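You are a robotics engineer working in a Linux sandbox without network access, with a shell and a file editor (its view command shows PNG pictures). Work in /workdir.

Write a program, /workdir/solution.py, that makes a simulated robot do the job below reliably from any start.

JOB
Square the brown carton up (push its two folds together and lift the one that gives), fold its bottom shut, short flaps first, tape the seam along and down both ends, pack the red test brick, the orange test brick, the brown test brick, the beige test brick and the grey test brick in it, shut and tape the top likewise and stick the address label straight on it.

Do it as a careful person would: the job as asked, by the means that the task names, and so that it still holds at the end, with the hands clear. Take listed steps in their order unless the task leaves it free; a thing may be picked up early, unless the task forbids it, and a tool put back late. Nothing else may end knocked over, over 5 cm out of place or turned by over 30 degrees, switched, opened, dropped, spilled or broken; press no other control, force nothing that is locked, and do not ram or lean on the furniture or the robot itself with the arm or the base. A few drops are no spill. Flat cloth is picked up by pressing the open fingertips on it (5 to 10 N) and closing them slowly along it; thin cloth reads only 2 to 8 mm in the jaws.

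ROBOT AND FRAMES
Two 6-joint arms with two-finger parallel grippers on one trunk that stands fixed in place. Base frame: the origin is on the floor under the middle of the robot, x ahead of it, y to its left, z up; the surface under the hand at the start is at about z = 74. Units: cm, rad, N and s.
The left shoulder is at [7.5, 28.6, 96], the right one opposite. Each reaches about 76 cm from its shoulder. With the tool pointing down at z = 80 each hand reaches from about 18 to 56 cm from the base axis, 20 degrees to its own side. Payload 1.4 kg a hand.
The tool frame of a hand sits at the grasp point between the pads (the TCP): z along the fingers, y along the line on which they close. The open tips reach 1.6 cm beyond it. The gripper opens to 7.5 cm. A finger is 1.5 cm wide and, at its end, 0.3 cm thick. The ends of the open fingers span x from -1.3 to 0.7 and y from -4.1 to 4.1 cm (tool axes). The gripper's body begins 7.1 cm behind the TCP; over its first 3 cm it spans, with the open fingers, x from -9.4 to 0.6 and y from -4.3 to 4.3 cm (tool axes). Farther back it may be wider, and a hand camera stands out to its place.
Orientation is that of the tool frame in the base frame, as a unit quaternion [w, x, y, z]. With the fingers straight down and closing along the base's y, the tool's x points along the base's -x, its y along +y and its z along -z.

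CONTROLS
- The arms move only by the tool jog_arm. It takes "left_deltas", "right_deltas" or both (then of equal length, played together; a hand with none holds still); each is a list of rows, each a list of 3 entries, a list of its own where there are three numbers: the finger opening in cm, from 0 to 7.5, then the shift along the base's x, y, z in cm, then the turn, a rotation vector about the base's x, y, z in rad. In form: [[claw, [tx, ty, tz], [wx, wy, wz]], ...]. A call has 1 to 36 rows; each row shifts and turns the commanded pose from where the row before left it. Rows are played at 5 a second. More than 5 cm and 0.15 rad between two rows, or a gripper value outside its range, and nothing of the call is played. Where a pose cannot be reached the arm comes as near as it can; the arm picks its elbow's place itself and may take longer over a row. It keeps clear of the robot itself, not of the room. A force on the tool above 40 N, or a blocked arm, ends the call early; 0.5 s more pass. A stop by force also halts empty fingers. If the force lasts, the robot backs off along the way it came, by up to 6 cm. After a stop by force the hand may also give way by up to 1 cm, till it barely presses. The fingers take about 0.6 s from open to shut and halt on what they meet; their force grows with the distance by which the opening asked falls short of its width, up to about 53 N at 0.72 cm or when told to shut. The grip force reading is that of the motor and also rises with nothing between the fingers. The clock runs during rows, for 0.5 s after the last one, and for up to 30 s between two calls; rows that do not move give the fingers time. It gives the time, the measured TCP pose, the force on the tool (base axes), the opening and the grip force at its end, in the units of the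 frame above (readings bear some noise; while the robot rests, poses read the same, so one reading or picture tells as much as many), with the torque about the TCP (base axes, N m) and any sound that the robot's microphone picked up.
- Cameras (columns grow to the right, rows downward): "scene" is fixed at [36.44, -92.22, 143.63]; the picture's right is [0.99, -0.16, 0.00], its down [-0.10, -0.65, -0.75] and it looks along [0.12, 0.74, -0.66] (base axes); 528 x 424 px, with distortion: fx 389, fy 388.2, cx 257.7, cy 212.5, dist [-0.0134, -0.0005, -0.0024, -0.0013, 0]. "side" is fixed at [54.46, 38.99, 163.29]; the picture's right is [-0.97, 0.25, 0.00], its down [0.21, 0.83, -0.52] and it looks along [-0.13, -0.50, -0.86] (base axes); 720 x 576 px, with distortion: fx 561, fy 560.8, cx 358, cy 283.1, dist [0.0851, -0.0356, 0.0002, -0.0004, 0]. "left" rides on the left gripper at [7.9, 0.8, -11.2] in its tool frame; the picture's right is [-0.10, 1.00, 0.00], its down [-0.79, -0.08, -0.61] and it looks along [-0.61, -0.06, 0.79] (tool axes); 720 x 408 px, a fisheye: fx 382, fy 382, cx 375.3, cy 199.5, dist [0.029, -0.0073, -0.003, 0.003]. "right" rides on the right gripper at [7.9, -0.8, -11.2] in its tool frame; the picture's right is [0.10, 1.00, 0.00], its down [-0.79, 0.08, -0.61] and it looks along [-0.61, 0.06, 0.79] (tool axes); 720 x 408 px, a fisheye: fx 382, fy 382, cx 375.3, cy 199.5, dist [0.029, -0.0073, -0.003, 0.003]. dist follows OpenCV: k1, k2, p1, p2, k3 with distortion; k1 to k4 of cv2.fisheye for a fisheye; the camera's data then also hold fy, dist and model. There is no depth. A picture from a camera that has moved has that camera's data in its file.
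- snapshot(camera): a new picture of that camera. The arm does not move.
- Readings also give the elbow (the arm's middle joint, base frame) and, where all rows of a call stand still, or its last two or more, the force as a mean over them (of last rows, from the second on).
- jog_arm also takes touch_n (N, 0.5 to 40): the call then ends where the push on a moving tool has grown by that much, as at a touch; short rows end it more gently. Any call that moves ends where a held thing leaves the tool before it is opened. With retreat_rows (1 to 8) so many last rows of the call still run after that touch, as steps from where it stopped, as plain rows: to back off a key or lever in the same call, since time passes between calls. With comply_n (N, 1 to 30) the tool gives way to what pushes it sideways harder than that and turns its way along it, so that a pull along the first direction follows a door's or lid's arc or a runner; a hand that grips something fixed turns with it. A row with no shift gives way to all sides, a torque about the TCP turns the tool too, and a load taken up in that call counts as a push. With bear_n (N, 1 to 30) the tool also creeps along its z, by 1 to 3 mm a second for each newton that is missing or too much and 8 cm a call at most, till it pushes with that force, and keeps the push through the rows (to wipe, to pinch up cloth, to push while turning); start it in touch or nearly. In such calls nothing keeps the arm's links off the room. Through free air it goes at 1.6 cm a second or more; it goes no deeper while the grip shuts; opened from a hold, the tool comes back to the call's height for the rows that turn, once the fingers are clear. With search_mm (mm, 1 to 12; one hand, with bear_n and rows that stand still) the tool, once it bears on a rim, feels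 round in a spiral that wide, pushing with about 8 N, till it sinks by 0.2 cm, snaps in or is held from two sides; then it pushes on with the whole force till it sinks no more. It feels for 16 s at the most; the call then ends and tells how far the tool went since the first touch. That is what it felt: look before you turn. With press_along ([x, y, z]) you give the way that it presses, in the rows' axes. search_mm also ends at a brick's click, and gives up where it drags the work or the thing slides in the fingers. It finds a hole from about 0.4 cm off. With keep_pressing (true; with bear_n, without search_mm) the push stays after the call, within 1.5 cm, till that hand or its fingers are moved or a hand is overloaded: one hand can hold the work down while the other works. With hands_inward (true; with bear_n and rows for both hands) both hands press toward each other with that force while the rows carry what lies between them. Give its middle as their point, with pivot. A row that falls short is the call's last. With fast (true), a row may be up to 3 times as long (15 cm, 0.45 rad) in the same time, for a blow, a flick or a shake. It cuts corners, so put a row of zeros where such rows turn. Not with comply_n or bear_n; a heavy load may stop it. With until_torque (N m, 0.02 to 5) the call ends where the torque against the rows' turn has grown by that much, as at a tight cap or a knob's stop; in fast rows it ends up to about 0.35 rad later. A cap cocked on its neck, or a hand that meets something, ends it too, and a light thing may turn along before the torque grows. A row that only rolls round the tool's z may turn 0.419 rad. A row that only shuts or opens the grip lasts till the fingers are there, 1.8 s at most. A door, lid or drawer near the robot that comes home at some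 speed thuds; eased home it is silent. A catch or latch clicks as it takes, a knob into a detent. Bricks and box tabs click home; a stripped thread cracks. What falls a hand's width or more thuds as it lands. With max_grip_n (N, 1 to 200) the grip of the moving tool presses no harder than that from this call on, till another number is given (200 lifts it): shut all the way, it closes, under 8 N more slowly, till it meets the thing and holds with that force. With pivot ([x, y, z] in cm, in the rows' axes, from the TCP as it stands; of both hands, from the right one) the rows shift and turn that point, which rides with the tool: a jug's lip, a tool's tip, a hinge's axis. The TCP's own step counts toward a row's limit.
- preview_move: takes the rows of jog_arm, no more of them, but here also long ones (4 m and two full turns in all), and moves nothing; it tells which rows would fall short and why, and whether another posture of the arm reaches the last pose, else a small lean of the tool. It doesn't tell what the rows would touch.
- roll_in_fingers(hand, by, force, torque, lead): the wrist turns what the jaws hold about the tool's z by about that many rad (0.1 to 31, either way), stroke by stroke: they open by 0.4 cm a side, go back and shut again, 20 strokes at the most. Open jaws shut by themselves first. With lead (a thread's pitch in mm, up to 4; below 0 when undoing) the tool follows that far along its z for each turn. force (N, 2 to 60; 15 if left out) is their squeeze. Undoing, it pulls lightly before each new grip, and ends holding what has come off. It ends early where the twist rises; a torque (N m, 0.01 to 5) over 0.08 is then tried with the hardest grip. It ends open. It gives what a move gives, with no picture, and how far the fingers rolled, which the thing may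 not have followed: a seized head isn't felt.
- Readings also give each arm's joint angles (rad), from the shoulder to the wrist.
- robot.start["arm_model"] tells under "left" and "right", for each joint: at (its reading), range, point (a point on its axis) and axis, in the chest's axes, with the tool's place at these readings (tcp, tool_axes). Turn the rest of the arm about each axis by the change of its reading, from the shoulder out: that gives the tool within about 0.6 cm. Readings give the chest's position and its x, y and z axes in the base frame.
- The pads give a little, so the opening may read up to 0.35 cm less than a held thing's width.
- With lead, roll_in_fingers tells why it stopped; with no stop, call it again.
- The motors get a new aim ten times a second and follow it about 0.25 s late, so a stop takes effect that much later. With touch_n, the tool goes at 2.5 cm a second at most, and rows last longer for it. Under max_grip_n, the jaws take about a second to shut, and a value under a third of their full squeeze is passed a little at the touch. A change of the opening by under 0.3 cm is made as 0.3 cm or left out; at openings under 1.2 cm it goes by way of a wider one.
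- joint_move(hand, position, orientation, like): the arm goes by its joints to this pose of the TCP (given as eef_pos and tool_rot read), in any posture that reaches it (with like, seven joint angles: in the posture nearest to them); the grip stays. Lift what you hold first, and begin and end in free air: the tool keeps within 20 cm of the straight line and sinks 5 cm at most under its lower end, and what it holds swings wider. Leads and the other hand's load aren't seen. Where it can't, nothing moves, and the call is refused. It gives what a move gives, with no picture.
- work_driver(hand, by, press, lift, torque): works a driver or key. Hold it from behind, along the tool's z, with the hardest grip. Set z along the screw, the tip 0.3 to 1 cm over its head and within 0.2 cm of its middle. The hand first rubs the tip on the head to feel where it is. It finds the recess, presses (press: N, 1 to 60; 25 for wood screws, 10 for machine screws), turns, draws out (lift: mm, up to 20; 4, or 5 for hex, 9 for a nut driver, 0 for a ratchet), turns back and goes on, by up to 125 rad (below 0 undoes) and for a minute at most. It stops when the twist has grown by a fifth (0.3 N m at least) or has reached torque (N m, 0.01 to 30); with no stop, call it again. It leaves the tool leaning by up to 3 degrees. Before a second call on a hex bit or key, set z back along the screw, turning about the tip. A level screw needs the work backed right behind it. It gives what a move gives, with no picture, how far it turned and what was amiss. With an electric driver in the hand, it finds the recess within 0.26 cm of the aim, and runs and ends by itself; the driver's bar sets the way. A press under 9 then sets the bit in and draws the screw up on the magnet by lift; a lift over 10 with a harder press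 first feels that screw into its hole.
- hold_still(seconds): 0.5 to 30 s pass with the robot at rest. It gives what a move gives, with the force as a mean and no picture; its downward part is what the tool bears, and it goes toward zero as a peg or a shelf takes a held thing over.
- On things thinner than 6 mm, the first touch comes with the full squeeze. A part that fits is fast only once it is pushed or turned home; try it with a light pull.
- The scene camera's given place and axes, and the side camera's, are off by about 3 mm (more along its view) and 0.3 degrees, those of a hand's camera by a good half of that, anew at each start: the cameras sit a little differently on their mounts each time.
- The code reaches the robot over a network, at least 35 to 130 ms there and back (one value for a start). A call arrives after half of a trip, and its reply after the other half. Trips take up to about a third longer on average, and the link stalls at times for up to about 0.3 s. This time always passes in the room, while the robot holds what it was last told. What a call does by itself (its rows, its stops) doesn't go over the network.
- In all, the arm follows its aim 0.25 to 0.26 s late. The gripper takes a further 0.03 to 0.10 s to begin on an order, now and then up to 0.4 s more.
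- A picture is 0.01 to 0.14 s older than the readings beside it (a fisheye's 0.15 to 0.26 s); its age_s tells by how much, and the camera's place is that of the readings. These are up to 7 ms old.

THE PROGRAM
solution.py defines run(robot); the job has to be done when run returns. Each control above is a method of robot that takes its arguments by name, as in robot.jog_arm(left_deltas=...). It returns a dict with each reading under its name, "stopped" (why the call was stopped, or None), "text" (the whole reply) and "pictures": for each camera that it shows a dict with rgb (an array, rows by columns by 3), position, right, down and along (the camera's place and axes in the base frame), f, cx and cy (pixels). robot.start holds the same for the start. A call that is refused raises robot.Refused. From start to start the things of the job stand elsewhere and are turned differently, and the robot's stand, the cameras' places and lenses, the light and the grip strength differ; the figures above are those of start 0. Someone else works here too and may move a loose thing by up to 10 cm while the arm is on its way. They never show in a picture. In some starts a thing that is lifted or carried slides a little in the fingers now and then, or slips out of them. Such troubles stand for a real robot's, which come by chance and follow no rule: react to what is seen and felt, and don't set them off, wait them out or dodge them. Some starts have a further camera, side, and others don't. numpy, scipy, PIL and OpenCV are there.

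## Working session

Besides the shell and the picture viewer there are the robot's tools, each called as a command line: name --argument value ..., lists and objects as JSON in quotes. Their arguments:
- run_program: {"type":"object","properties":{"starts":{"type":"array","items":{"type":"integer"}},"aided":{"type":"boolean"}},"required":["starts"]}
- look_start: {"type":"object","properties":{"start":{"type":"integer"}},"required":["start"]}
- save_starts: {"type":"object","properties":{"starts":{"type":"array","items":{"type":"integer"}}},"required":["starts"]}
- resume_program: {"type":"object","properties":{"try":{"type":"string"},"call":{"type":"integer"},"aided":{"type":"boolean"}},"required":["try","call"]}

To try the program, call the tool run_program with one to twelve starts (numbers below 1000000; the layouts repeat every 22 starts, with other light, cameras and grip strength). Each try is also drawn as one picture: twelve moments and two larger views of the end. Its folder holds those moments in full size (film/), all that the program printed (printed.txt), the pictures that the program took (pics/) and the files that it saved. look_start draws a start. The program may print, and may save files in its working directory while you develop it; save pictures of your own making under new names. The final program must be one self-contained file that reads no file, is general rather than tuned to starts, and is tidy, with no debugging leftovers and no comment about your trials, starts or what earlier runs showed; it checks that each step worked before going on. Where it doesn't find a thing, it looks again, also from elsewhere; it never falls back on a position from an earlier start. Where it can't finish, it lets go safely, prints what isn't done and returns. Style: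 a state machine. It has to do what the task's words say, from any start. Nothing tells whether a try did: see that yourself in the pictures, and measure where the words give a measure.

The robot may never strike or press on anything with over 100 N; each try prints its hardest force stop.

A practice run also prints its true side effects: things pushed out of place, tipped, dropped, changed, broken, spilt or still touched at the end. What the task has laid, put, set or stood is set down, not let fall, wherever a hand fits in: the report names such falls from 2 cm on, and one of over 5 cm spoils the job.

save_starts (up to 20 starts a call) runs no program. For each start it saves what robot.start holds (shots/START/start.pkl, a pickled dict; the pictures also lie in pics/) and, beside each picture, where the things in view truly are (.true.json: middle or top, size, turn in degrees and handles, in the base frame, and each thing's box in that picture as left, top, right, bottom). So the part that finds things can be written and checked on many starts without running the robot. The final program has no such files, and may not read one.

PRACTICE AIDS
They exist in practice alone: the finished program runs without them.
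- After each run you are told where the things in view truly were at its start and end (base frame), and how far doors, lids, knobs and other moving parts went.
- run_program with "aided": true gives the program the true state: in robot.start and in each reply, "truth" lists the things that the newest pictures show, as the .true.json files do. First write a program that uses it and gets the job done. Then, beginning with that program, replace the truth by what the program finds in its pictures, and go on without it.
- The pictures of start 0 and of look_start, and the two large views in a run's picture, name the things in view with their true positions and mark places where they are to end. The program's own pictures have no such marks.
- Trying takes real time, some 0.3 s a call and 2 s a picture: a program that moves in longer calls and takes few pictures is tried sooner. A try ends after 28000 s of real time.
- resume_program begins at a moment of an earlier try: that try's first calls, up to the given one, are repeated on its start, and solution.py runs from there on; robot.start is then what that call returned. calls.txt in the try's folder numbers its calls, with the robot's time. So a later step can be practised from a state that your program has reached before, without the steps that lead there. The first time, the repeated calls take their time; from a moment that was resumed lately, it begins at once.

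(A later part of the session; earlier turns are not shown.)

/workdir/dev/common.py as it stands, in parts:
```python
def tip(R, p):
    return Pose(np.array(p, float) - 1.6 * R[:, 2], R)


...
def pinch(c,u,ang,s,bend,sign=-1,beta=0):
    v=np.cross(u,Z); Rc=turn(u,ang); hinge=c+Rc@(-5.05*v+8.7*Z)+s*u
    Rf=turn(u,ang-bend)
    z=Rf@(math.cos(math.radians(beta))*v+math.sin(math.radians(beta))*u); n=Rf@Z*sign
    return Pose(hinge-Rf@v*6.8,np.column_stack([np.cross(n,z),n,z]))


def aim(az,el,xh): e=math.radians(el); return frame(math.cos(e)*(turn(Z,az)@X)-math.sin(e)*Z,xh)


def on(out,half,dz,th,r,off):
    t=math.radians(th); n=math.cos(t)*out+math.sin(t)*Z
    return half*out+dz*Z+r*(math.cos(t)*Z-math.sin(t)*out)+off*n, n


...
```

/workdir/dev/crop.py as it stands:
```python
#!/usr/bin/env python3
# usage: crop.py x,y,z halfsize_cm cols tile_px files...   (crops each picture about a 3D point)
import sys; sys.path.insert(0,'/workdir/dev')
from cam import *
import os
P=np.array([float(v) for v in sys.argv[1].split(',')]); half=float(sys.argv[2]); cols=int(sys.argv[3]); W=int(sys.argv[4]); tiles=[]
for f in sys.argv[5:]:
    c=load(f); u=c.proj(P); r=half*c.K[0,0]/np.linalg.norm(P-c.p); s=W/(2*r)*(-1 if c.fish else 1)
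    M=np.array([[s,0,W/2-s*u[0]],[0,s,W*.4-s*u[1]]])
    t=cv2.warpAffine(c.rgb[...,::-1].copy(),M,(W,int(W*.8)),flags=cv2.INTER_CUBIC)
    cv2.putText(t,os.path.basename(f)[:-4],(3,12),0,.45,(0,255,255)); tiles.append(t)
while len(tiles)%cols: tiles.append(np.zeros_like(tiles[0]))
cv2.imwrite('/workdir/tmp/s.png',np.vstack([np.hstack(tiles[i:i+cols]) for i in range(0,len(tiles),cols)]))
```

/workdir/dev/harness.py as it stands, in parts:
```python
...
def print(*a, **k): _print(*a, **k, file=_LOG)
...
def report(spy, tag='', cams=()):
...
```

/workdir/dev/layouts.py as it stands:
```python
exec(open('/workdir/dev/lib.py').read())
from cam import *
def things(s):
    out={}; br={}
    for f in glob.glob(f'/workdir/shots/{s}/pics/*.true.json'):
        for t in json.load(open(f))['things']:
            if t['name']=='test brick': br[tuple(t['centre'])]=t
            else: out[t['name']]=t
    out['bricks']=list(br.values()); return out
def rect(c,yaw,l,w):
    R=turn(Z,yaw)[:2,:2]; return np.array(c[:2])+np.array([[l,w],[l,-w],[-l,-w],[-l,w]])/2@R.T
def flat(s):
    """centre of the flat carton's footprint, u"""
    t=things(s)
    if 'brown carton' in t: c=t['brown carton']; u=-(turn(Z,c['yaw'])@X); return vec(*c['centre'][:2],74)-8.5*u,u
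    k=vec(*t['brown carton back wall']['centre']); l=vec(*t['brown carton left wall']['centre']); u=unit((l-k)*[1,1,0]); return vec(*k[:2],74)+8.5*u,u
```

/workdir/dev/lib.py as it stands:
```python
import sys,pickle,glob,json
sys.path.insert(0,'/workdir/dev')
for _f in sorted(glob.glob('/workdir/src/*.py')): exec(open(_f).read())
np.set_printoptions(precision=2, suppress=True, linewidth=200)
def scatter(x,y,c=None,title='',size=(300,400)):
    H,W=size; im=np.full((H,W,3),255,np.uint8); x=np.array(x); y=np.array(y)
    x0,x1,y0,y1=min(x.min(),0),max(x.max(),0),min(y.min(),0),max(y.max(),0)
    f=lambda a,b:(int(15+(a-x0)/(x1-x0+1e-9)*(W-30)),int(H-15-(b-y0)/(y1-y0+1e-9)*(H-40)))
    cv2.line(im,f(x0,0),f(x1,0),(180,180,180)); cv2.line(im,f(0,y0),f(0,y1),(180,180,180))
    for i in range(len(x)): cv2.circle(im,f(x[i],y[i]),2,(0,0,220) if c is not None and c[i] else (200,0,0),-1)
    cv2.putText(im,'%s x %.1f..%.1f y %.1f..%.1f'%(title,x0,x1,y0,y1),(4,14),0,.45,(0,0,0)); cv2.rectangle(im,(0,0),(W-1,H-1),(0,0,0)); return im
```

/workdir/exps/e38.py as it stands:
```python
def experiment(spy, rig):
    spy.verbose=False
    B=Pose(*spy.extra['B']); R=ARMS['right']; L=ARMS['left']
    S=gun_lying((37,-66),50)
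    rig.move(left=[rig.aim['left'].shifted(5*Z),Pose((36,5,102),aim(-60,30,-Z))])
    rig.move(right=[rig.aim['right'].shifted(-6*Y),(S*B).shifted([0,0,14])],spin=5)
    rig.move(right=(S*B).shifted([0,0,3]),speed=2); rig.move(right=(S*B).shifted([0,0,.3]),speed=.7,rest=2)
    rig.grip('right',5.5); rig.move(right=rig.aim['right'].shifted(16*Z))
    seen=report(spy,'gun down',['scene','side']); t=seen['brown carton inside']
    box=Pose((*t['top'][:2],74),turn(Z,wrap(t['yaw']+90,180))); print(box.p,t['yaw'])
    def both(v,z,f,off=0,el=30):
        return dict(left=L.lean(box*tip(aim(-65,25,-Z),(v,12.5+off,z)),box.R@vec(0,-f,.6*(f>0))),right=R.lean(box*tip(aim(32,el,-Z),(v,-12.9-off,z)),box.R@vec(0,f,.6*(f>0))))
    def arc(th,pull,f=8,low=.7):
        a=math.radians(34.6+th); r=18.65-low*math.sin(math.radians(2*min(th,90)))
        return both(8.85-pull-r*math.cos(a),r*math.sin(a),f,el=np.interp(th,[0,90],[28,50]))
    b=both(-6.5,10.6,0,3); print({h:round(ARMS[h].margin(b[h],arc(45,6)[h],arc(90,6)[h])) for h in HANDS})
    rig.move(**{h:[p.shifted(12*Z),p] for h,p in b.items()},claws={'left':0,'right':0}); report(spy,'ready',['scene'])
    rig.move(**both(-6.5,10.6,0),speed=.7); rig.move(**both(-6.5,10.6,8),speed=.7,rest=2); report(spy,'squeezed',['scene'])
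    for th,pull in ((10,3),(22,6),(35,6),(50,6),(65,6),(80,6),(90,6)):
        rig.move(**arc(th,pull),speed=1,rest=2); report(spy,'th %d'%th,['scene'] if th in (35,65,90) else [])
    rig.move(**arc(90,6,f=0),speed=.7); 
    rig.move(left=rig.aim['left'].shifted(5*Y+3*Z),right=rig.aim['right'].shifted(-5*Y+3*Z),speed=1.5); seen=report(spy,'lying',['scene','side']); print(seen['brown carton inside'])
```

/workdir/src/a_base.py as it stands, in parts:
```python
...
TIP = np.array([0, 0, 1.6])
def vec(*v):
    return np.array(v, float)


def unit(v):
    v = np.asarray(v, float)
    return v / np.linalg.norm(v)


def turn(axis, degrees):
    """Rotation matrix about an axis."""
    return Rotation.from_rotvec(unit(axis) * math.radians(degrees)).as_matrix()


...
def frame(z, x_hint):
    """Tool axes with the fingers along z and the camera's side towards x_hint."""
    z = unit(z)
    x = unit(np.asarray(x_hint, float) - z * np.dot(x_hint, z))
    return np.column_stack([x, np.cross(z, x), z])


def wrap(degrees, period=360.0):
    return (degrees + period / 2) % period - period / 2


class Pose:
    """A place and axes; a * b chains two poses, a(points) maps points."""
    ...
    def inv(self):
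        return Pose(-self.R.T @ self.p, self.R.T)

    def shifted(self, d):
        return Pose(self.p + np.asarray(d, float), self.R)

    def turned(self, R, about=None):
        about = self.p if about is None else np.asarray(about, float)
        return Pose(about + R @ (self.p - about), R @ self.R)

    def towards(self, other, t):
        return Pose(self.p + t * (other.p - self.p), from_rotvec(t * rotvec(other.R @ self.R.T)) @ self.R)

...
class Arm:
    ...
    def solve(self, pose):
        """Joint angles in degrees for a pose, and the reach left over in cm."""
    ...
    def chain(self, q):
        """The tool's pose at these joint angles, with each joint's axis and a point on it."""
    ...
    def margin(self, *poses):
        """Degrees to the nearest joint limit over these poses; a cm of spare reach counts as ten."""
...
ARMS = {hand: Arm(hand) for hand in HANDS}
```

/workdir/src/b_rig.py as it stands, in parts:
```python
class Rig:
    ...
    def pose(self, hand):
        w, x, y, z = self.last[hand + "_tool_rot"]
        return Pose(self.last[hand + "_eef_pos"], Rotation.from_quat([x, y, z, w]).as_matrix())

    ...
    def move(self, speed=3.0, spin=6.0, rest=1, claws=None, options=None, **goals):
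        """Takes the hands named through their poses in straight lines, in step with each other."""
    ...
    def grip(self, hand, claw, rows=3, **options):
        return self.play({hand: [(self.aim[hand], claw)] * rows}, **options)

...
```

View /workdir/tmp/s.png

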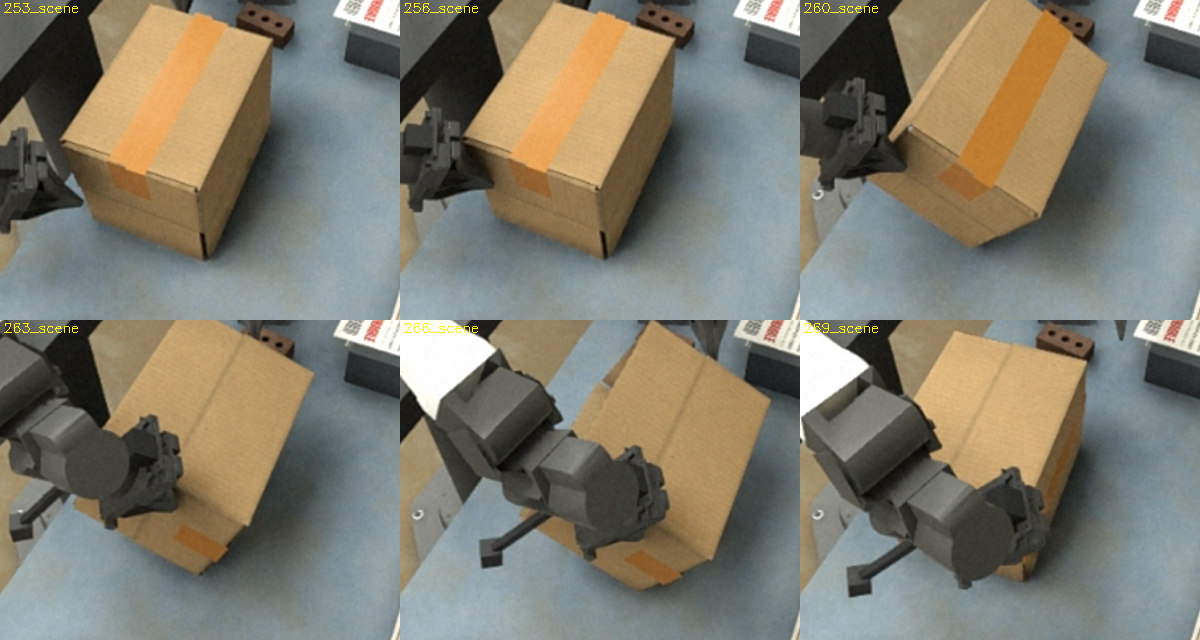

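```bash
cd /workdir
dev/x 41 219 <<'E'
def experiment(spy, rig):
    spy.verbose=False; R=ARMS['right']
    rig.move(left=Pose((32,15,102),aim(-30,45,-Z)),right=Pose((30,-40,104),aim(20,40,-Z)))
    c=vec(47.2,-20.1,82.85); u=turn(Z,95)@X; v=np.cross(u,Z)
    P=pinch(c,u,0,0,-15); ins=P.shifted(-1.2*Z); pre=ins.shifted(-5*v)
    rig.move(right=[Pose(pre.p+8*Z,rig.aim['right'].towards(pre,.8).R),pre],claws={'right':7.5})
    rig.move(right=ins,speed=1.5)
    rig.move(right=P.shifted(-.5*Z),speed=.7,claws={'right':0},rest=3); report(spy,'pinched',['scene'])
    uw=turn(Z,110)@X; D=5.4; E=vec(42,-28,74)-8.85*np.cross(uw,Z); E0=vec(*c[:2],74)+D*v
    for k,ang,bend,dz in ((.2,20,-10,2),(.6,40,-8,2.5),(1,55,-7,2),(1,57,-5,-.5),(1,68,0,-.5),(1,80,3,-.5),(1,90,5,-.5)):
        uu=unit(u+(uw-u)*k); vv=np.cross(uu,Z)
        cc=E0+(E-E0)*k+turn(uu,ang)@(-D*vv+8.85*Z)+dz*Z
        P=pinch(cc,uu,ang,0,bend); print(R.margin(P))
        rig.move(right=P,speed=1.5,rest=2); report(spy,'ang %d'%ang,['scene'] if ang in (57,90) else [])
    rig.move(right=rig.aim['right'],claws={'right':5},speed=.7,rest=3); report(spy,'open')
    rig.move(right=[rig.aim['right'].shifted(6*Z-X).turned(turn(Y,-15)),Pose((30,-46,110),frame(X-Z,-Z))]); seen=report(spy,'away',['side','scene']); print(seen['brown carton inside'])
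E
python3 - <<'E'
exec(open('/workdir/dev/layouts.py').read())
for s in range(22):
    t=things(s); b=t['bricks']; l=t.get('address label'); g=t.get('red tape gun')
    print(s,' '.join('(%.0f,%.0f,%.0f)'%(*x['centre'][:2],wrap(x['yaw'],180)) for x in sorted(b,key=lambda x:x['centre'][1])),'| label',l and (l['centre'][:2],l['yaw']),'| gun',g and (g['handles'][0][:2],g['yaw']))
E
```

```text
built e39
0 (33,-8,58) (44,-3,9) (46,7,-55) (36,12,80) (46,21,-29) | label ([58.7, -6.2], -91.0) | gun None
1 (52,10,24) (37,13,-9) (41,29,2) (60,33,-12) (44,38,-61) | label ([63.5, 18.0], -90.0) | gun None
2 (43,3,3) (35,12,-12) (49,13,0) (42,20,-12) (39,29,23) | label ([60.8, 5.7], -71.0) | gun None
3 (35,-2,81) (47,0,-35) (42,10,-20) (56,15,84) (46,22,0) | label ([66.9, 6.5], -112.0) | gun None
4 (42,8,-7) (38,16,20) (36,24,2) (57,25,-1) (41,33,-29) | label ([58.5, 13.0], -90.0) | gun None
5 (46,-10,5) (55,-6,83) (42,0,-19) (62,12,-19) (50,13,-13) | label ([63.5, -2.0], -90.0) | gun None
6 (41,-2,40) (53,-2,-77) (41,10,-5) (60,19,35) (43,22,-32) | label ([68.9, -0.4], -51.0) | gun None
7 (50,7,13) (37,8,18) (34,21,-51) (61,29,-28) (46,29,-40) | label ([62.4, 12.2], -108.0) | gun None
8 (38,8,-12) (47,10,84) (37,17,9) (52,31,-74) (41,32,-1) | label ([58.5, 13.0], -90.0) | gun None
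9 (33,3,50) (49,6,-71) (36,17,-2) (51,27,-81) (35,32,-88) | label ([58.5, 13.0], -90.0) | gun None
10 (45,6,-81) (35,13,86) (48,23,77) (64,25,8) (40,33,16) | label ([63.5, 13.0], -90.0) | gun None
11 (46,8,-78) (56,9,-30) (46,19,-2) (69,20,49) (50,30,28) | label ([70.9, 5.6], -115.0) | gun None
12 (29,-3,-62) (45,-2,-71) (34,11,-2) (54,17,-42) (32,25,22) | label ([54.8, 2.5], -83.0) | gun None
13 (55,1,-2) (43,3,-75) (46,13,-11) (67,24,-13) (51,32,78) | label ([68.4, 4.5], -100.0) | gun None
14 (42,5,-6) (53,10,-85) (46,23,82) (68,26,84) (47,39,72) | label ([66.5, 10.8], -120.0) | gun None
15 (42,5,-81) (31,6,-12) (28,16,87) (48,23,6) (35,31,2) | label ([54.8, 7.6], -84.0) | gun None
16 (29,-4,31) (40,6,-17) (35,14,-9) (48,17,9) (37,28,-15) | label ([54.4, 1.0], -111.0) | gun None
17 (49,8,-82) (39,10,-9) (54,20,26) (45,32,88) (61,32,88) | label ([66.4, 12.6], -84.0) | gun None
18 (47,5,-30) (62,5,-7) (46,15,-26) (41,26,-47) (58,32,-49) | label ([63.1, 16.6], -98.0) | gun None
19 (52,-3,-87) (43,-0,-4) (51,8,32) (56,22,21) (43,24,88) | label ([66.7, -1.0], -80.0) | gun None
20 (36,12,-24) (50,15,-7) (44,22,9) (36,31,-21) (44,41,49) | label ([61.7, 21.0], -77.0) | gun None
21 (38,13,7) (47,14,-88) (35,24,-75) (34,34,-41) (50,40,-85) | label ([56.0, 26.0], -110.0) | gun None
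```

resume_program --try "041_start4" --call 219 --aided true

```text
start 4: the program ran to its end; ended at 603 s after 18 calls; force stops 0; side effects: none; picture: runs/042_start4/film.png
truly, at the start (base frame, cm): brown carton middle [47.0, -11.5, 74.2], turned -90.0 degrees; test brick middle [41.1, 32.6, 75.6], turned -29.0 degrees; brown carton inside top [42.5, -11.5, 82.8], turned -90.0 degrees; test brick middle [56.7, 25.4, 75.6], turned 179.0 degrees; test brick middle [41.7, 8.1, 75.6], turned 173.0 degrees; test brick middle [36.0, 24.0, 75.6], turned 2.0 degrees; test brick middle [38.1, 16.0, 75.6], turned 20.0 degrees; address label middle [58.5, 13.0, 81.5], turned -90.0 degrees; brown carton left bottom flap middle [38.0, -8.0, 74.9], turned to 0.0 degrees (shut 90.0, open 0.0); brown carton front bottom flap middle [37.6, -11.5, 74.2], turned to 0.0 degrees (shut 90.0, open 0.0); brown carton left wall middle [47.0, -8.0, 74.9], turned to 2.0 degrees (shut 90.0, open 0.0); brown carton back bottom flap middle [37.6, -28.5, 75.2], turned to 0.0 degrees (shut 90.0, open 0.0); brown carton right bottom flap middle [38.0, -32.0, 74.5], turned to -0.0 degrees (shut 90.0, open 0.0); brown carton left top flap middle [56.0, -8.0, 74.9], turned to 0.0 degrees (shut 90.0, open 0.0); brown carton back wall middle [47.0, -28.5, 75.2], turned to 178.0 degrees (shut 90.0, open 0.0); label feeder middle [61.1, 13.0, 77.7], turned -90.0 degrees
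truly, at the end (base frame, cm): brown carton middle [48.7, -25.1, 79.2], turned -72.0 degrees; test brick middle [41.1, 32.6, 75.6], turned -29.0 degrees; brown carton inside top [40.4, -27.8, 74.8], turned -72.0 degrees; test brick middle [56.7, 25.4, 75.6], turned 179.0 degrees; test brick middle [41.7, 8.1, 75.6], turned 173.0 degrees; test brick middle [36.0, 24.0, 75.6], turned 2.0 degrees; test brick middle [38.1, 16.0, 75.6], turned 20.0 degrees; address label middle [58.5, 13.0, 81.5], turned -90.0 degrees; brown carton back top flap middle [32.4, -31.0, 88.6], turned to 1.1 degrees (shut 90.0, open 0.0); brown carton right top flap middle [44.4, -39.6, 88.2], turned to 0.0 degrees (shut 90.0, open 0.0); brown carton back wall middle [32.3, -31.0, 79.2], turned to 91.6 degrees (shut 90.0, open 0.0); brown carton right wall middle [44.3, -39.6, 79.2], turned to 88.4 degrees (shut 90.0, open 0.0); brown carton front top flap middle [48.6, -25.1, 88.6], turned to 1.4 degrees (shut 90.0, open 0.0); brown carton left top flap middle [36.6, -16.5, 88.2], turned to -0.0 degrees (shut 90.0, open 0.0); red tape gun middle [40.8, -58.0, 76.9], turned 52.0 degrees; brown carton right bottom flap middle [42.9, -35.5, 74.6], turned to 89.9 degrees (shut 90.0, open 0.0)
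truly, parts that move: brown carton left bottom flap turns from 90 (shut) to 0 (open) degrees: 0 at the start, 0 to 90 on the way, 89.9 at the end; brown carton front bottom flap turns from 90 (shut) to 0 (open) degrees: 0 at the start, 0 to 90.3 on the way, 90.2 at the end; brown carton left wall turns from 90 (shut) to 0 (open) degrees: 2 at the start, 2 to 88.4 on the way, 88.4 at the end; brown carton back bottom flap turns from 90 (shut) to 0 (open) degrees: 0 at the start, 0 to 90.3 on the way, 90.1 at the end; brown carton right bottom flap turns from 90 (shut) to 0 (open) degrees: -0 at the start, -0 to 90 on the way, 89.9 at the end; brown carton left top flap turns from 90 (shut) to 0 (open) degrees: 0 at the start, 0 to 0 on the way, -0 at the end; brown carton back wall turns from 90 (shut) to 0 (open) degrees: 178 at the start, 91.6 to 178 on the way, 91.6 at the end; brown carton right wall turns from 90 (shut) to 0 (open) degrees: 88.4 at the start, 88.4 to 88.4 on the way, 88.4 at the end
```

```bash
cd /workdir && dev/o 200; d=$(dev/l)/pics; dev/crop.py 44,-25,84 26 3 400 $(ls $d/*scene.png | tail -3)
```

```text
   TRUE pinched ktf 1; fbf 90; ftf -10; lbf 90; ltf -0; lw 88; rbf 90; rtf 0; rw 88; carton [47.5, -19.9, 91.8] yaw -85.0 tilt 177
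26.23630282311845
   TRUE ang 20 ktf 1; fbf 90; ftf -2; lbf 90; ltf -0; lw 88; rbf 90; rtf 0; rw 88; carton [48.3, -21.7, 91.5] yaw -81.0 tilt 148
26.677252656879986
   TRUE ang 40 ktf 1; fbf 90; ftf -2; lbf 90; ltf -0; lw 88; rbf 90; rtf 0; rw 88; carton [46.0, -24.6, 90.9] yaw -76.0 tilt 129
14.984304531243367
   TRUE ang 55 ktf 1; fbf 90; ftf -2; lbf 90; ltf -0; lw 88; rtf 0; rw 88; carton [42.3, -27.0, 89.1] yaw -71.0 tilt 116
15.327046363122449
   TRUE ang 57 ktf 1; fbf 90; ftf -2; lbf 90; ltf -0; lw 88; rbf 90; rtf 0; rw 88; carton [43.6, -27.1, 86.4] yaw -72.0 tilt 117
17.170620472809063
   TRUE ang 68 ktf 1; fbf 90; ftf 2; lbf 90; ltf -0; lw 88; rbf 90; rtf 0; rw 88; carton [45.4, -26.5, 83.7] yaw -72.0 tilt 106
18.690319639452724
   TRUE ang 80 ktf 1; fbf 90; ftf 3; lbf 90; ltf -0; lw 88; rbf 90; rtf 0; rw 88; carton [47.4, -25.6, 81.0] yaw -72.0 tilt 96
19.694284825664937
   TRUE ang 90 ktf 1; fbf 90; ftf 2; lbf 90; ltf -0; lw 88; rtf 0; rw 88; carton [48.7, -25.1, 79.2] yaw -72.0 tilt 89
   TRUE open ktf 1; fbf 90; ftf 1; lbf 90; ltf -0; lw 88; rtf 0; rw 88; carton [48.7, -25.1, 79.2] yaw -72.0 tilt 90
   TRUE away ktf 1; kw 92; ftf 1; ltf -0; rbf 90; rtf 0; rw 88; carton [48.7, -25.1, 79.2] yaw -72.0 tilt 90; pe gun [40.8, -58.0, 76.9] yaw 52.0 tilt 0
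{'name': 'brown carton inside', 'top': [40.4, -27.8, 74.8], 'size': [22.8, 15.8], 'yaw': -72.0}
```

View /workdir/tmp/s.png

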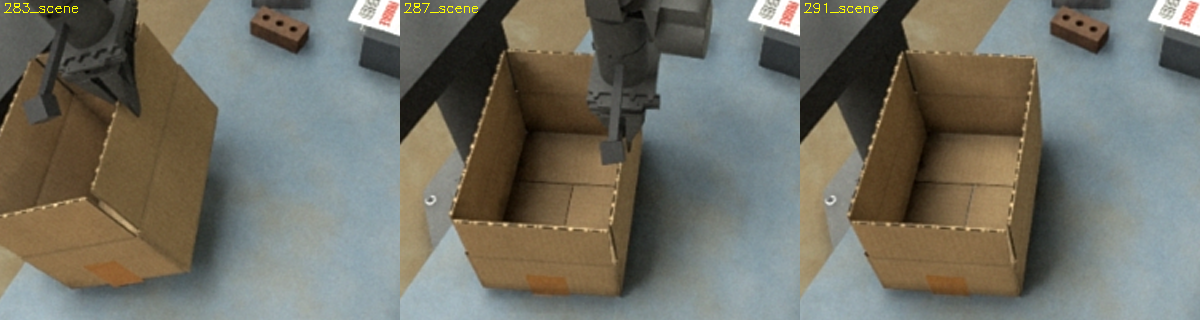

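```bash
cd /workdir
python3 - <<'E'
exec(open('/workdir/dev/layouts.py').read())
t=things(4)
for k in t:
    if k!='bricks' and 'flap' not in k and 'wall' not in k: print({a:b for a,b in t[k].items() if a!='box'})
print(t['bricks'][0])
E
dev/x 42 237 <<'E'
def experiment(spy, rig):
    spy.verbose=False
    c=vec(58.5,13,81.5)
    for p,az,el in (((44,13,88),0,35),((52,24,88),-60,30),((48,13,84),0,15)):
        rig.move(left=Pose(p,aim(az,el,-Z))); report(spy,'look',['left'])
    rig.move(left=Pose((40,16,100),aim(0,60,-Z))); report(spy,'look',['left'])
E
```

```text
{'name': 'brown carton', 'centre': [47.0, -11.5, 74.2], 'size': [24.0, 10.1, 0.4], 'yaw': -90.0, 'tilt': 0, 'foot_top_z': [74.0, 74.3]}
{'name': 'brown carton inside', 'top': [42.5, -11.5, 82.8], 'size': [22.8, 15.8], 'yaw': -90.0}
{'name': 'address label', 'centre': [58.5, 13.0, 81.5], 'size': [7.6, 11.4, 0.0], 'yaw': -90.0, 'tilt': 0, 'foot_top_z': [81.4, 81.6]}
{'name': 'label feeder', 'centre': [61.1, 13.0, 77.7], 'size': [12.0, 11.8, 7.5], 'yaw': -90.0, 'tilt': 0, 'foot_top_z': [74.0, 81.5]}
{'name': 'test brick', 'centre': [41.1, 32.6, 75.6], 'size': [9.0, 4.2, 3.2], 'yaw': -29.0, 'tilt': 0, 'foot_top_z': [74.0, 77.2], 'box': [418, 92, 511, 198]}
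built e40
```

```bash
cd /workdir && dev/crop.py 60,13,79 11 3 400 shots/4/pics/*scene.png shots/4/pics/*side.png shots/8/pics/*scene.png shots/9/pics/*scene.png shots/8/pics/*side.png shots/9/pics/*left.png 2>&1 | tail -1; ls shots/4/pics shots/8/pics shots/9/pics | grep png
```

```text
000_left.png
000_right.png
000_scene.png
000_side.png
000_left.png
000_right.png
000_scene.png
000_side.png
000_left.png
000_right.png
000_scene.png
000_side.png
```

View /workdir/tmp/s.png

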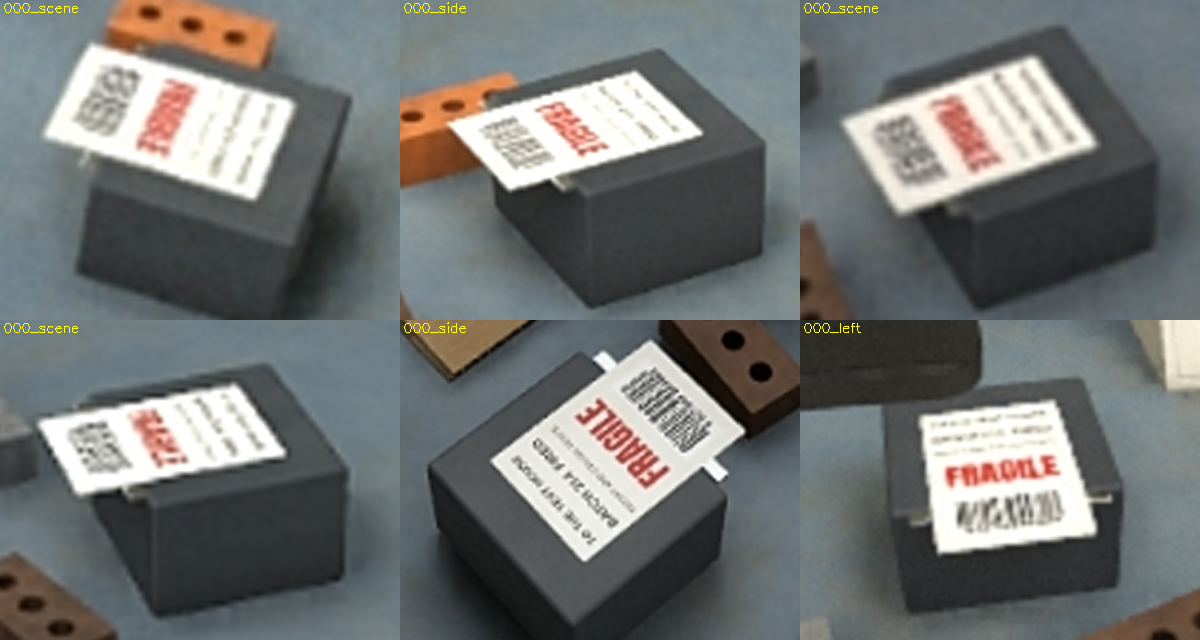

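```bash
cd /workdir && dev/x 42 237 <<'E'
def experiment(spy, rig):
    spy.verbose=True; L=ARMS['left']
    def P(x,z,el=15,y=13): return tip(aim(0,el,-Y),(x,y,z))
    def log(tag,cams=('left',)):
        seen=report(spy,'',cams); print(tag,{k:v for k,v in seen.get('address label',{}).items() if k not in('box','name')})
    print(L.margin(P(54.6,81.5),P(46,81.5)))
    rig.move(left=[P(46,92),P(48,81.8)],claws={'left':3}); log('ready')
    rig.move(left=P(54.3,81.5),speed=1); log('in',['left','scene'])
    rig.grip('left',0); log('pinched')
    rig.move(left=P(52,82),speed=.5,rest=2); log('pull 2',['left','scene'])
    rig.move(left=P(46,83),speed=.7,rest=2); log('pull 8',['left','scene'])
    rig.move(left=P(42,90),speed=1,rest=2); log('off',['left','scene'])
E
```

```text
built e41
```

resume_program --try "042_start4" --call 237 --aided true

```text
start 4: the program ran to its end; ended at 621 s after 16 calls; force stops 0; side effects: carton label is still touched; picture: runs/043_start4/film.png
truly, at the start (base frame, cm): brown carton middle [47.0, -11.5, 74.2], turned -90.0 degrees; test brick middle [41.1, 32.6, 75.6], turned -29.0 degrees; brown carton inside top [42.5, -11.5, 82.8], turned -90.0 degrees; test brick middle [56.7, 25.4, 75.6], turned 179.0 degrees; test brick middle [41.7, 8.1, 75.6], turned 173.0 degrees; test brick middle [36.0, 24.0, 75.6], turned 2.0 degrees; test brick middle [38.1, 16.0, 75.6], turned 20.0 degrees; address label middle [58.5, 13.0, 81.5], turned -90.0 degrees; brown carton left bottom flap middle [38.0, -8.0, 74.9], turned to 0.0 degrees (shut 90.0, open 0.0); brown carton front bottom flap middle [37.6, -11.5, 74.2], turned to 0.0 degrees (shut 90.0, open 0.0); brown carton left wall middle [47.0, -8.0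, 74.9], turned to 2.0 degrees (shut 90.0, open 0.0); brown carton back bottom flap middle [37.6, -28.5, 75.2], turned to 0.0 degrees (shut 90.0, open 0.0); brown carton right bottom flap middle [38.0, -32.0, 74.5], turned to -0.0 degrees (shut 90.0, open 0.0); brown carton left top flap middle [56.0, -8.0, 74.9], turned to 0.0 degrees (shut 90.0, open 0.0); brown carton back wall middle [47.0, -28.5, 75.2], turned to 178.0 degrees (shut 90.0, open 0.0); label feeder middle [61.1, 13.0, 77.7], turned -90.0 degrees
truly, at the end (base frame, cm): brown carton middle [49.2, -25.5, 79.2], turned -72.0 degrees; test brick middle [41.1, 32.6, 75.6], turned -29.0 degrees; brown carton inside top [40.9, -28.2, 74.8], turned -72.0 degrees; test brick middle [56.7, 25.4, 75.6], turned 179.0 degrees; test brick middle [41.7, 8.1, 75.6], turned 173.0 degrees; test brick middle [36.0, 24.0, 75.6], turned 2.0 degrees; test brick middle [38.1, 16.0, 75.6], turned 20.0 degrees; address label middle [45.8, 12.8, 88.3], turned -89.0 degrees; label feeder middle [61.1, 13.0, 77.7], turned -90.0 degrees; brown carton back top flap middle [32.9, -31.3, 88.6], turned to 1.1 degrees (shut 90.0, open 0.0); brown carton right top flap middle [44.8, -40.0, 88.2], turned to 0.0 degrees (shut 90.0, open 0.0); brown carton left top flap middle [37.2, -16.8, 88.2], turned to -0.0 degrees (shut 90.0, open 0.0); brown carton left wall middle [37.2, -16.8, 79.2], turned to 88.4 degrees (shut 90.0, open 0.0); brown carton back wall middle [32.8, -31.3, 79.2], turned to 91.6 degrees (shut 90.0, open 0.0); brown carton right wall middle [44.8, -40.0, 79.2], turned to 88.4 degrees (shut 90.0, open 0.0); brown carton front top flap middle [49.1, -25.5, 88.6], turned to 1.4 degrees (shut 90.0, open 0.0)
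truly, parts that move: brown carton left bottom flap turns from 90 (shut) to 0 (open) degrees: 0 at the start, 0 to 89.9 on the way, 89.9 at the end; brown carton front bottom flap turns from 90 (shut) to 0 (open) degrees: 0 at the start, 0 to 90.2 on the way, 90.2 at the end; brown carton left wall turns from 90 (shut) to 0 (open) degrees: 2 at the start, 2 to 88.4 on the way, 88.4 at the end; brown carton back bottom flap turns from 90 (shut) to 0 (open) degrees: 0 at the start, 0 to 0 on the way, 0 at the end; brown carton right bottom flap turns from 90 (shut) to 0 (open) degrees: -0 at the start, -0 to 89.9 on the way, 89.9 at the end; brown carton left top flap turns from 90 (shut) to 0 (open) degrees: 0 at the start, 0 to 0 on the way, -0 at the end; brown carton back wall turns from 90 (shut) to 0 (open) degrees: 178 at the start, 91.6 to 178 on the way, 91.6 at the end; brown carton right wall turns from 90 (shut) to 0 (open) degrees: 88.4 at the start, 88.4 to 88.4 on the way, 88.4 at the end
```

```bash
cd /workdir && dev/o 240 | grep -v TRUE; d=$(dev/l)/pics; dev/crop.py 54,13,82 13 4 320 $(ls $d/*scene.png | tail -4) $(ls $d/*left.png | tail -6 | sed -n '1p;3p;5p;6p')
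```

```text
-6.028071036285837
ready {'centre': [58.5, 13.0, 81.5], 'size': [7.6, 11.4, 0.0], 'yaw': -90.0, 'tilt': 0, 'foot_top_z': [81.4, 81.6]}
in {'centre': [58.5, 13.0, 81.5], 'size': [7.6, 11.4, 0.0], 'yaw': -90.0, 'tilt': 0, 'foot_top_z': [81.4, 81.6]}
pinched {'centre': [58.6, 13.0, 82.0], 'size': [7.6, 11.4, 0.0], 'yaw': -90.0, 'tilt': 0, 'foot_top_z': [81.5, 82.5]}
pull 2 {'centre': [56.3, 13.1, 82.0], 'size': [7.6, 11.4, 0.0], 'yaw': -89.0, 'tilt': 2, 'foot_top_z': [81.4, 82.5]}
pull 8 {'centre': [50.4, 13.0, 82.6], 'size': [7.6, 11.4, 0.0], 'yaw': -89.0, 'tilt': 11, 'foot_top_z': [81.5, 83.6]}
off {'centre': [45.8, 12.8, 88.3], 'size': [7.6, 11.4, 0.0], 'yaw': -89.0, 'tilt': 30, 'foot_top_z': [85.8, 90.8]}
```

View /workdir/tmp/s.png

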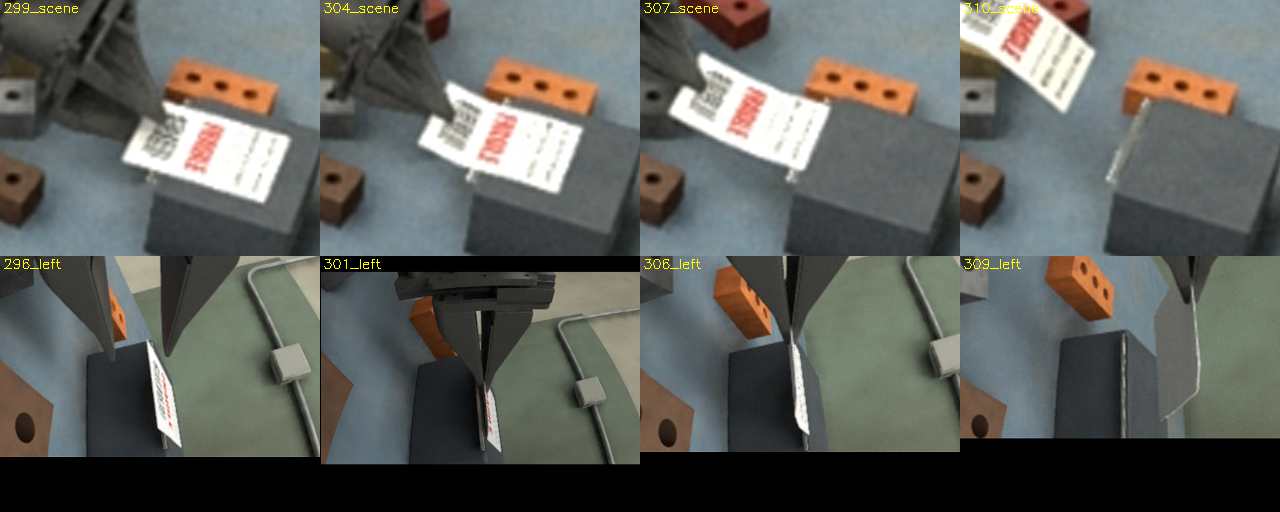

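```bash
cd /workdir
cat > src/c_clear.py <<'E'


class Block:
    """An upright or tilted box that the hands keep clear of."""

    def __init__(self, pose, size):
        self.pose, self.half = pose, np.asarray(size, float) / 2

    def distance(self, points):
        q = np.abs(self.pose.inv()(points)) - self.half
        return np.linalg.norm(np.maximum(q, 0), axis=-1) + np.minimum(q.max(-1), 0)


def finger_balls(opening):
    """Spheres (x, y, z, radius) in the tool frame that fill the two wedge-shaped fingers."""
    balls = []
    for t in np.linspace(0, 1, 9):
        r = 0.15 + 1.2 * t
        for x in np.linspace(0.7 - r, -1.3 - 8.1 * t + r, 2 + int(4 * t)):
            balls += [(x, side * (opening / 2 + r), 1.45 - 8.4 * t, r) for side in (1, -1)]
    return np.array(balls)


def arm_balls(hand, pose, opening):
    """Spheres in the base frame that fill the fingers, the hand, its camera, the wrist and the forearm."""
    arm = ARMS[hand]
    own = [(x, y, -8.6, 1.6) for x in (-7.9, -5.6, -3.2, -0.9) for y in (-2.8, 0, 2.8)]
    own += [(-4.4, 0, z, 3.1) for z in (-11.5, -14)]
    own += [(x, -0.1 * arm.sign * x, -11.8, 0.7) for x in np.linspace(0, 7, 6)] + [(8.6, -0.8 * arm.sign, -12.1, 2.0)]
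    balls = np.vstack([finger_balls(opening), own])
    balls[:, :3] = pose(balls[:, :3])
    _, axes, at = arm.chain(arm.solve(pose)[0])
    up, fore = -arm.sign * axes[4], unit(turn(axes[2], arm.FORE_TILT) @ (at[3] - at[2]))
    rest = [(*at[4], 3.6), (*(at[4] + 4 * up), 3.4), (*(at[4] + 7.5 * up), 3.0), (*at[3], 4.0)]
    rest += [(*(at[3] - t * fore), 3.2) for t in np.linspace(4, 24, 6)]
    return np.vstack([balls, rest])


def clearance(balls, blocks):
    """The least gap between spheres and blocks."""
    return min(((block.distance(balls[:, :3]) - balls[:, 3]).min() for block in blocks), default=np.inf)
E
cat > tmp/b1.py <<'E'
exec(open('dev/lib.py').read()); exec(open('dev/common.py').read())
def grasp(sign,phi,psi,off):
    z=turn(Y,-sign*phi)@-Z
    return tip(turn(X,psi)@frame(z,sign*X),(sign*off,0,.1))
box=Pose((42,-28,74),turn(Z,20)); R=ARMS['right']
walls=[Block(box*Pose((s*8.5,0,9.35)),(.35,24.4,18.7)) for s in (1,-1)]+[Block(box*Pose((0,s*12,9.15)),(17.4,.35,18.3)) for s in (1,-1)]
for v,u,psi,phi,off in ((5,5.3,20,15,-2),(-4.3,5.3,-8,15,-2),(.7,5.3,8,15,-2),(5,-5.3,20,-20,1.4),(-4.3,-5.3,-8,-20,1.4),(.7,-5.3,8,-20,1.4),(4,5.3,15,15,-2),(-3,5.3,0,15,-2),(4,-5.3,15,-20,1.4),(-3,-5.3,0,-20,1.4),(-4.8,5.3,-15,15,-2),(-4.8,-5.3,-15,-20,1.4)):
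    b=box*Pose((v,u,3.1),turn(Y,-psi)@turn(Z,90)); P=b*grasp(1,phi,0,off); S=arm_balls('right',P,4.8)
    print(v,u,psi,phi,'margin %.0f'%R.margin(P,P.shifted(20*Z)),[(round(float((w.distance(S[:,:3])-S[:,3]).min()),1),int((w.distance(S[:,:3])-S[:,3]).argmin())-len(S)) for w in walls],R.solve(P)[0].round())
E
python3 tmp/b1.py
```

```text
5 5.3 20 15 margin 26 [(-0.2, -8), (4.1, -10), (1.8, -11), (0.5, -8)] [ -5.  36. 111.  21.  68.  64.]
-4.3 5.3 -8 15 margin -3 [(0.8, -8), (-0.2, -32), (1.8, -11), (-0.1, -8)] [ -6.  39. 104.  51.  80.  64.]
0.7 5.3 8 15 margin 12 [(0.3, -8), (2.8, -42), (1.8, -11), (0.1, -8)] [ -6.  36. 109.  35.  73.  63.]
5 -5.3 20 -20 margin 38 [(0.8, -99), (3.6, -10), (1.0, -11), (1.9, -32)] [ -0.  28. 121.   5. 102.  71.]
-4.3 -5.3 -8 -20 margin 7 [(1.2, -8), (0.1, -42), (1.0, -11), (1.9, -33)] [ -0.  30. 112.  38. 111.  68.]
0.7 -5.3 8 -20 margin 24 [(2.9, -8), (2.4, -32), (1.0, -11), (1.9, -33)] [ -1.  27. 118.  20. 106.  69.]
4 5.3 15 15 margin 19 [(-0.7, -8), (4.4, -10), (1.8, -11), (0.5, -8)] [ -5.  37. 108.  28.  70.  64.]
-3 5.3 0 15 margin 4 [(1.7, -8), (0.2, -38), (1.8, -11), (-0.2, -8)] [ -7.  35. 109.  42.  77.  62.]
4 -5.3 15 -20 margin 32 [(1.5, -43), (4.3, -10), (1.0, -11), (1.9, -33)] [  0.  29. 118.  13. 104.  70.]
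-3 -5.3 0 -20 margin 16 [(3.0, -8), (0.2, -36), (1.0, -11), (1.9, -33)] [ -1.  26. 118.  28. 109.  68.]
-4.8 5.3 -15 15 margin -10 [(-0.5, -8), (0.2, -32), (1.8, -11), (0.1, -8)] [-5. 43. 98. 59. 83. 65.]
-4.8 -5.3 -15 -20 margin -1 [(-1.0, -8), (0.7, -42), (1.0, -11), (1.9, -32)] [  1.  35. 105.  47. 114.  69.]
```

```bash
cd /workdir && cat > tmp/p1.py <<'E'
exec(open('dev/lib.py').read()); exec(open('dev/common.py').read())
def parts(box,top,l,r):
    P=[]
    for out,half,dz,L,th in ((-X,8.7,0,12,0),(X,8.7,0,12,0),(Y,12.2,-.4,7.9,l),(-Y,12.2,-.4,7.9,r)):
        t=math.radians(th); d=math.cos(t)*Z-math.sin(t)*out; a=np.cross(Z,out); h=top-74
        P+=[Block(box*Pose(half*out+dz*Z+4.3*d,np.column_stack([d,a,np.cross(d,a)])),(8.6,2*L,.35)),Block(box*Pose(half*out+(dz-h/2)*Z,np.column_stack([Z,a,np.cross(Z,a)])),(h,2*L+.8,.35))]
    return P+[Block(Pose((70,0,67)),(92,200,20))]
for W in ((41,-28),(46,-28)):
 for top in (92.7,84.5):
  box=Pose((*W,top),turn(Z,20))
  for hand,s in (('left',1),('right',-1),('right',1)):
   for th in (0,45,90,148):
    p,n=on(s*Y,12.2,-.4,th,6.5,.5); best=[]; P=parts(box,top,th if s>0 else 0,th if s<0 else 0)
    for az in range(-180,180,10):
     for el in range(15,86,5):
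      for xh,name in ((-Z,'u'),(-Y,'r'),(Y,'l')):
       if name!='u' and el<55: continue
       T=box*tip(aim(az,el,xh),p); m=ARMS[hand].margin(T)
       if m<10 or T.R[:,2]@box.R@n>-.3: continue
       S=arm_balls(hand,T,0); S=S[np.linalg.norm(S[:,:3]-T(TIP),axis=1)>4]
       best.append((min(round(clearance(S,P),1),2.),round(min(m,40)),az,el,name))
    best.sort(reverse=True); print(W,top,hand,s,th,best[:3])
E
time python3 tmp/p1.py | sed 's/np.float64//g'
```

```text
(41, -28) 92.7 left 1 0 [((2.0), 40, -50, 20, 'u'), (2.0, 40, -50, 15, 'u'), ((2.0), 40, -60, 40, 'u')]
(41, -28) 92.7 left 1 45 [(2.0, 40, -60, 40, 'u'), ((2.0), 40, -60, 35, 'u'), (2.0, 40, -70, 40, 'u')]
(41, -28) 92.7 left 1 90 [(2.0, 40, -80, 40, 'u'), (2.0, 40, -80, 35, 'u'), (2.0, 40, -90, 40, 'u')]
(41, -28) 92.7 left 1 148 []
(41, -28) 92.7 right -1 0 [((0.9), 23, 30, 25, 'u'), ((0.9), 19, 30, 50, 'u'), ((0.9), 18, 30, 20, 'u')]
(41, -28) 92.7 right -1 45 [((2.0), 40, 20, 45, 'u'), ((2.0), 40, 10, 55, 'u'), (2.0, 38, 20, 50, 'u')]
(41, -28) 92.7 right -1 90 [((2.0), 40, -50, 70, 'l'), ((2.0), 40, -60, 65, 'l'), (2.0, 38, -70, 65, 'l')]
(41, -28) 92.7 right -1 148 [((2.0), 40, -80, 45, 'u'), (2.0, 40, -80, 40, 'u'), (2.0, 38, -80, 35, 'u')]
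(41, -28) 92.7 right 1 0 [((2.0), 22, -60, 40, 'u'), (2.0, 22, -60, 35, 'u'), (2.0, 22, -60, 30, 'u')]
(41, -28) 92.7 right 1 45 [((2.0), 40, 0, 60, 'u'), (2.0, 40, -10, 60, 'u'), ((2.0), 40, -10, 55, 'u')]
(41, -28) 92.7 right 1 90 [((2.0), 40, -60, 55, 'u'), (2.0, 38, -60, 60, 'u'), ((2.0), 37, -70, 45, 'u')]
(41, -28) 92.7 right 1 148 [(2.0, 40, 50, 75, 'l'), (2.0, 40, 40, 80, 'l'), (2.0, 40, 40, 75, 'l')]
(41, -28) 84.5 left 1 0 [((2.0), 40, -50, 20, 'u'), (2.0, 40, -50, 15, 'u'), ((2.0), 40, -60, 40, 'u')]
(41, -28) 84.5 left 1 45 [(2.0, 40, -50, 45, 'u'), ((2.0), 40, -50, 40, 'u'), (2.0, 40, -60, 45, 'u')]
(41, -28) 84.5 left 1 90 [((2.0), 40, -70, 45, 'u'), (2.0, 40, -80, 45, 'u'), (2.0, 40, -80, 40, 'u')]
(41, -28) 84.5 left 1 148 []
(41, -28) 84.5 right -1 0 [((1.8), 12, 50, 55, 'l'), ((1.7), 14, 50, 65, 'l'), ((1.7), 13, 50, 60, 'l')]
(41, -28) 84.5 right -1 45 [(2.0, 40, 30, 60, 'u'), (2.0, 40, 30, 60, 'l'), (2.0, 40, 30, 55, 'u')]
(41, -28) 84.5 right -1 90 [((2.0), 40, 30, 75, 'l'), (2.0, 40, 20, 80, 'l'), (2.0, 40, 10, 80, 'l')]
(41, -28) 84.5 right -1 148 [((2.0), 40, -80, 45, 'u'), (2.0, 40, -80, 40, 'u'), (2.0, 12, -60, 70, 'r')]
(41, -28) 84.5 right 1 0 [((2.0), 38, -60, 40, 'u'), ((2.0), 37, -60, 55, 'r'), (2.0, 33, -60, 35, 'u')]
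(41, -28) 84.5 right 1 45 [((2.0), 40, 50, 65, 'u'), (2.0, 40, 40, 70, 'u'), ((2.0), 40, 40, 65, 'u')]
(41, -28) 84.5 right 1 90 [(2.0, 40, 60, 80, 'u'), (2.0, 40, 60, 80, 'l'), (2.0, 40, 60, 75, 'u')]
(41, -28) 84.5 right 1 148 [(2.0, 40, 50, 75, 'l'), (2.0, 40, 40, 80, 'l'), (2.0, 40, 40, 75, 'l')]
(46, -28) 92.7 left 1 0 [((2.0), 40, -50, 20, 'u'), (2.0, 40, -50, 15, 'u'), ((2.0), 40, -60, 40, 'u')]
(46, -28) 92.7 left 1 45 [((2.0), 40, -60, 35, 'u'), (2.0, 40, -70, 35, 'u'), (2.0, 40, -70, 30, 'u')]
(46, -28) 92.7 left 1 90 [(2.0, 40, -80, 35, 'u'), (2.0, 39, -90, 35, 'u'), (2.0, 27, -100, 35, 'u')]
(46, -28) 92.7 left 1 148 []
(46, -28) 92.7 right -1 0 [((0.9), 24, 30, 25, 'u'), ((0.9), 19, 30, 20, 'u'), ((0.9), 16, 30, 50, 'u')]
(46, -28) 92.7 right -1 45 [((2.0), 40, 20, 45, 'u'), ((2.0), 39, 10, 55, 'u'), (2.0, 38, 20, 50, 'u')]
(46, -28) 92.7 right -1 90 [((2.0), 40, -60, 65, 'l'), ((2.0), 37, -50, 70, 'l'), (2.0, 35, -70, 65, 'l')]
(46, -28) 92.7 right -1 148 [((2.0), 40, -80, 45, 'u'), (2.0, 40, -80, 40, 'u'), (2.0, 39, -80, 35, 'u')]
(46, -28) 92.7 right 1 0 [(2.0, 30, -60, 35, 'u'), (2.0, 29, -60, 30, 'u'), ((2.0), 28, -60, 40, 'u')]
(46, -28) 92.7 right 1 45 [((2.0), 40, 0, 60, 'u'), (2.0, 40, -10, 60, 'u'), ((2.0), 40, -10, 55, 'u')]
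(46, -28) 92.7 right 1 90 [((2.0), 40, -60, 55, 'u'), ((2.0), 39, -70, 45, 'u'), (2.0, 37, -60, 60, 'u')]
(46, -28) 92.7 right 1 148 [(2.0, 40, 40, 75, 'l'), ((2.0), 40, 20, 80, 'l'), (2.0, 38, 50, 75, 'l')]
(46, -28) 84.5 left 1 0 [((2.0), 40, -50, 20, 'u'), (2.0, 40, -50, 15, 'u'), ((2.0), 40, -60, 40, 'u')]
(46, -28) 84.5 left 1 45 [((2.0), 40, -50, 40, 'u'), (2.0, 40, -60, 40, 'u'), ((2.0), 40, -60, 35, 'u')]
(46, -28) 84.5 left 1 90 [(2.0, 40, -80, 40, 'u'), (2.0, 40, -80, 35, 'u'), (2.0, 40, -90, 40, 'u')]
(46, -28) 84.5 left 1 148 []
(46, -28) 84.5 right -1 0 [((1.5), 18, 40, 20, 'u'), ((1.5), 17, 40, 55, 'l'), ((1.5), 16, 40, 60, 'l')]
(46, -28) 84.5 right -1 45 [(2.0, 40, 30, 55, 'u'), (2.0, 40, 30, 50, 'u'), (2.0, 40, 30, 45, 'u')]
(46, -28) 84.5 right -1 90 [(2.0, 40, -10, 80, 'l'), (2.0, 40, -20, 80, 'l'), (2.0, 40, -30, 80, 'l')]
(46, -28) 84.5 right -1 148 [((2.0), 40, -80, 45, 'u'), (2.0, 40, -80, 40, 'u'), (2.0, 11, -60, 70, 'r')]
(46, -28) 84.5 right 1 0 [((2.0), 40, -60, 40, 'u'), ((2.0), 39, -60, 55, 'r'), (2.0, 34, -60, 35, 'u')]
(46, -28) 84.5 right 1 45 [((2.0), 40, 40, 65, 'u'), (2.0, 40, 30, 70, 'u'), ((2.0), 40, 30, 65, 'u')]
(46, -28) 84.5 right 1 90 [(2.0, 40, 60, 65, 'l'), (2.0, 40, 50, 75, 'l'), ((2.0), 40, 50, 70, 'l')]
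(46, -28) 84.5 right 1 148 [(2.0, 40, 50, 75, 'l'), (2.0, 40, 40, 80, 'l'), (2.0, 40, 40, 75, 'l')]
real	0m13.171s
user	0m13.258s
sys	0m0.076s
```

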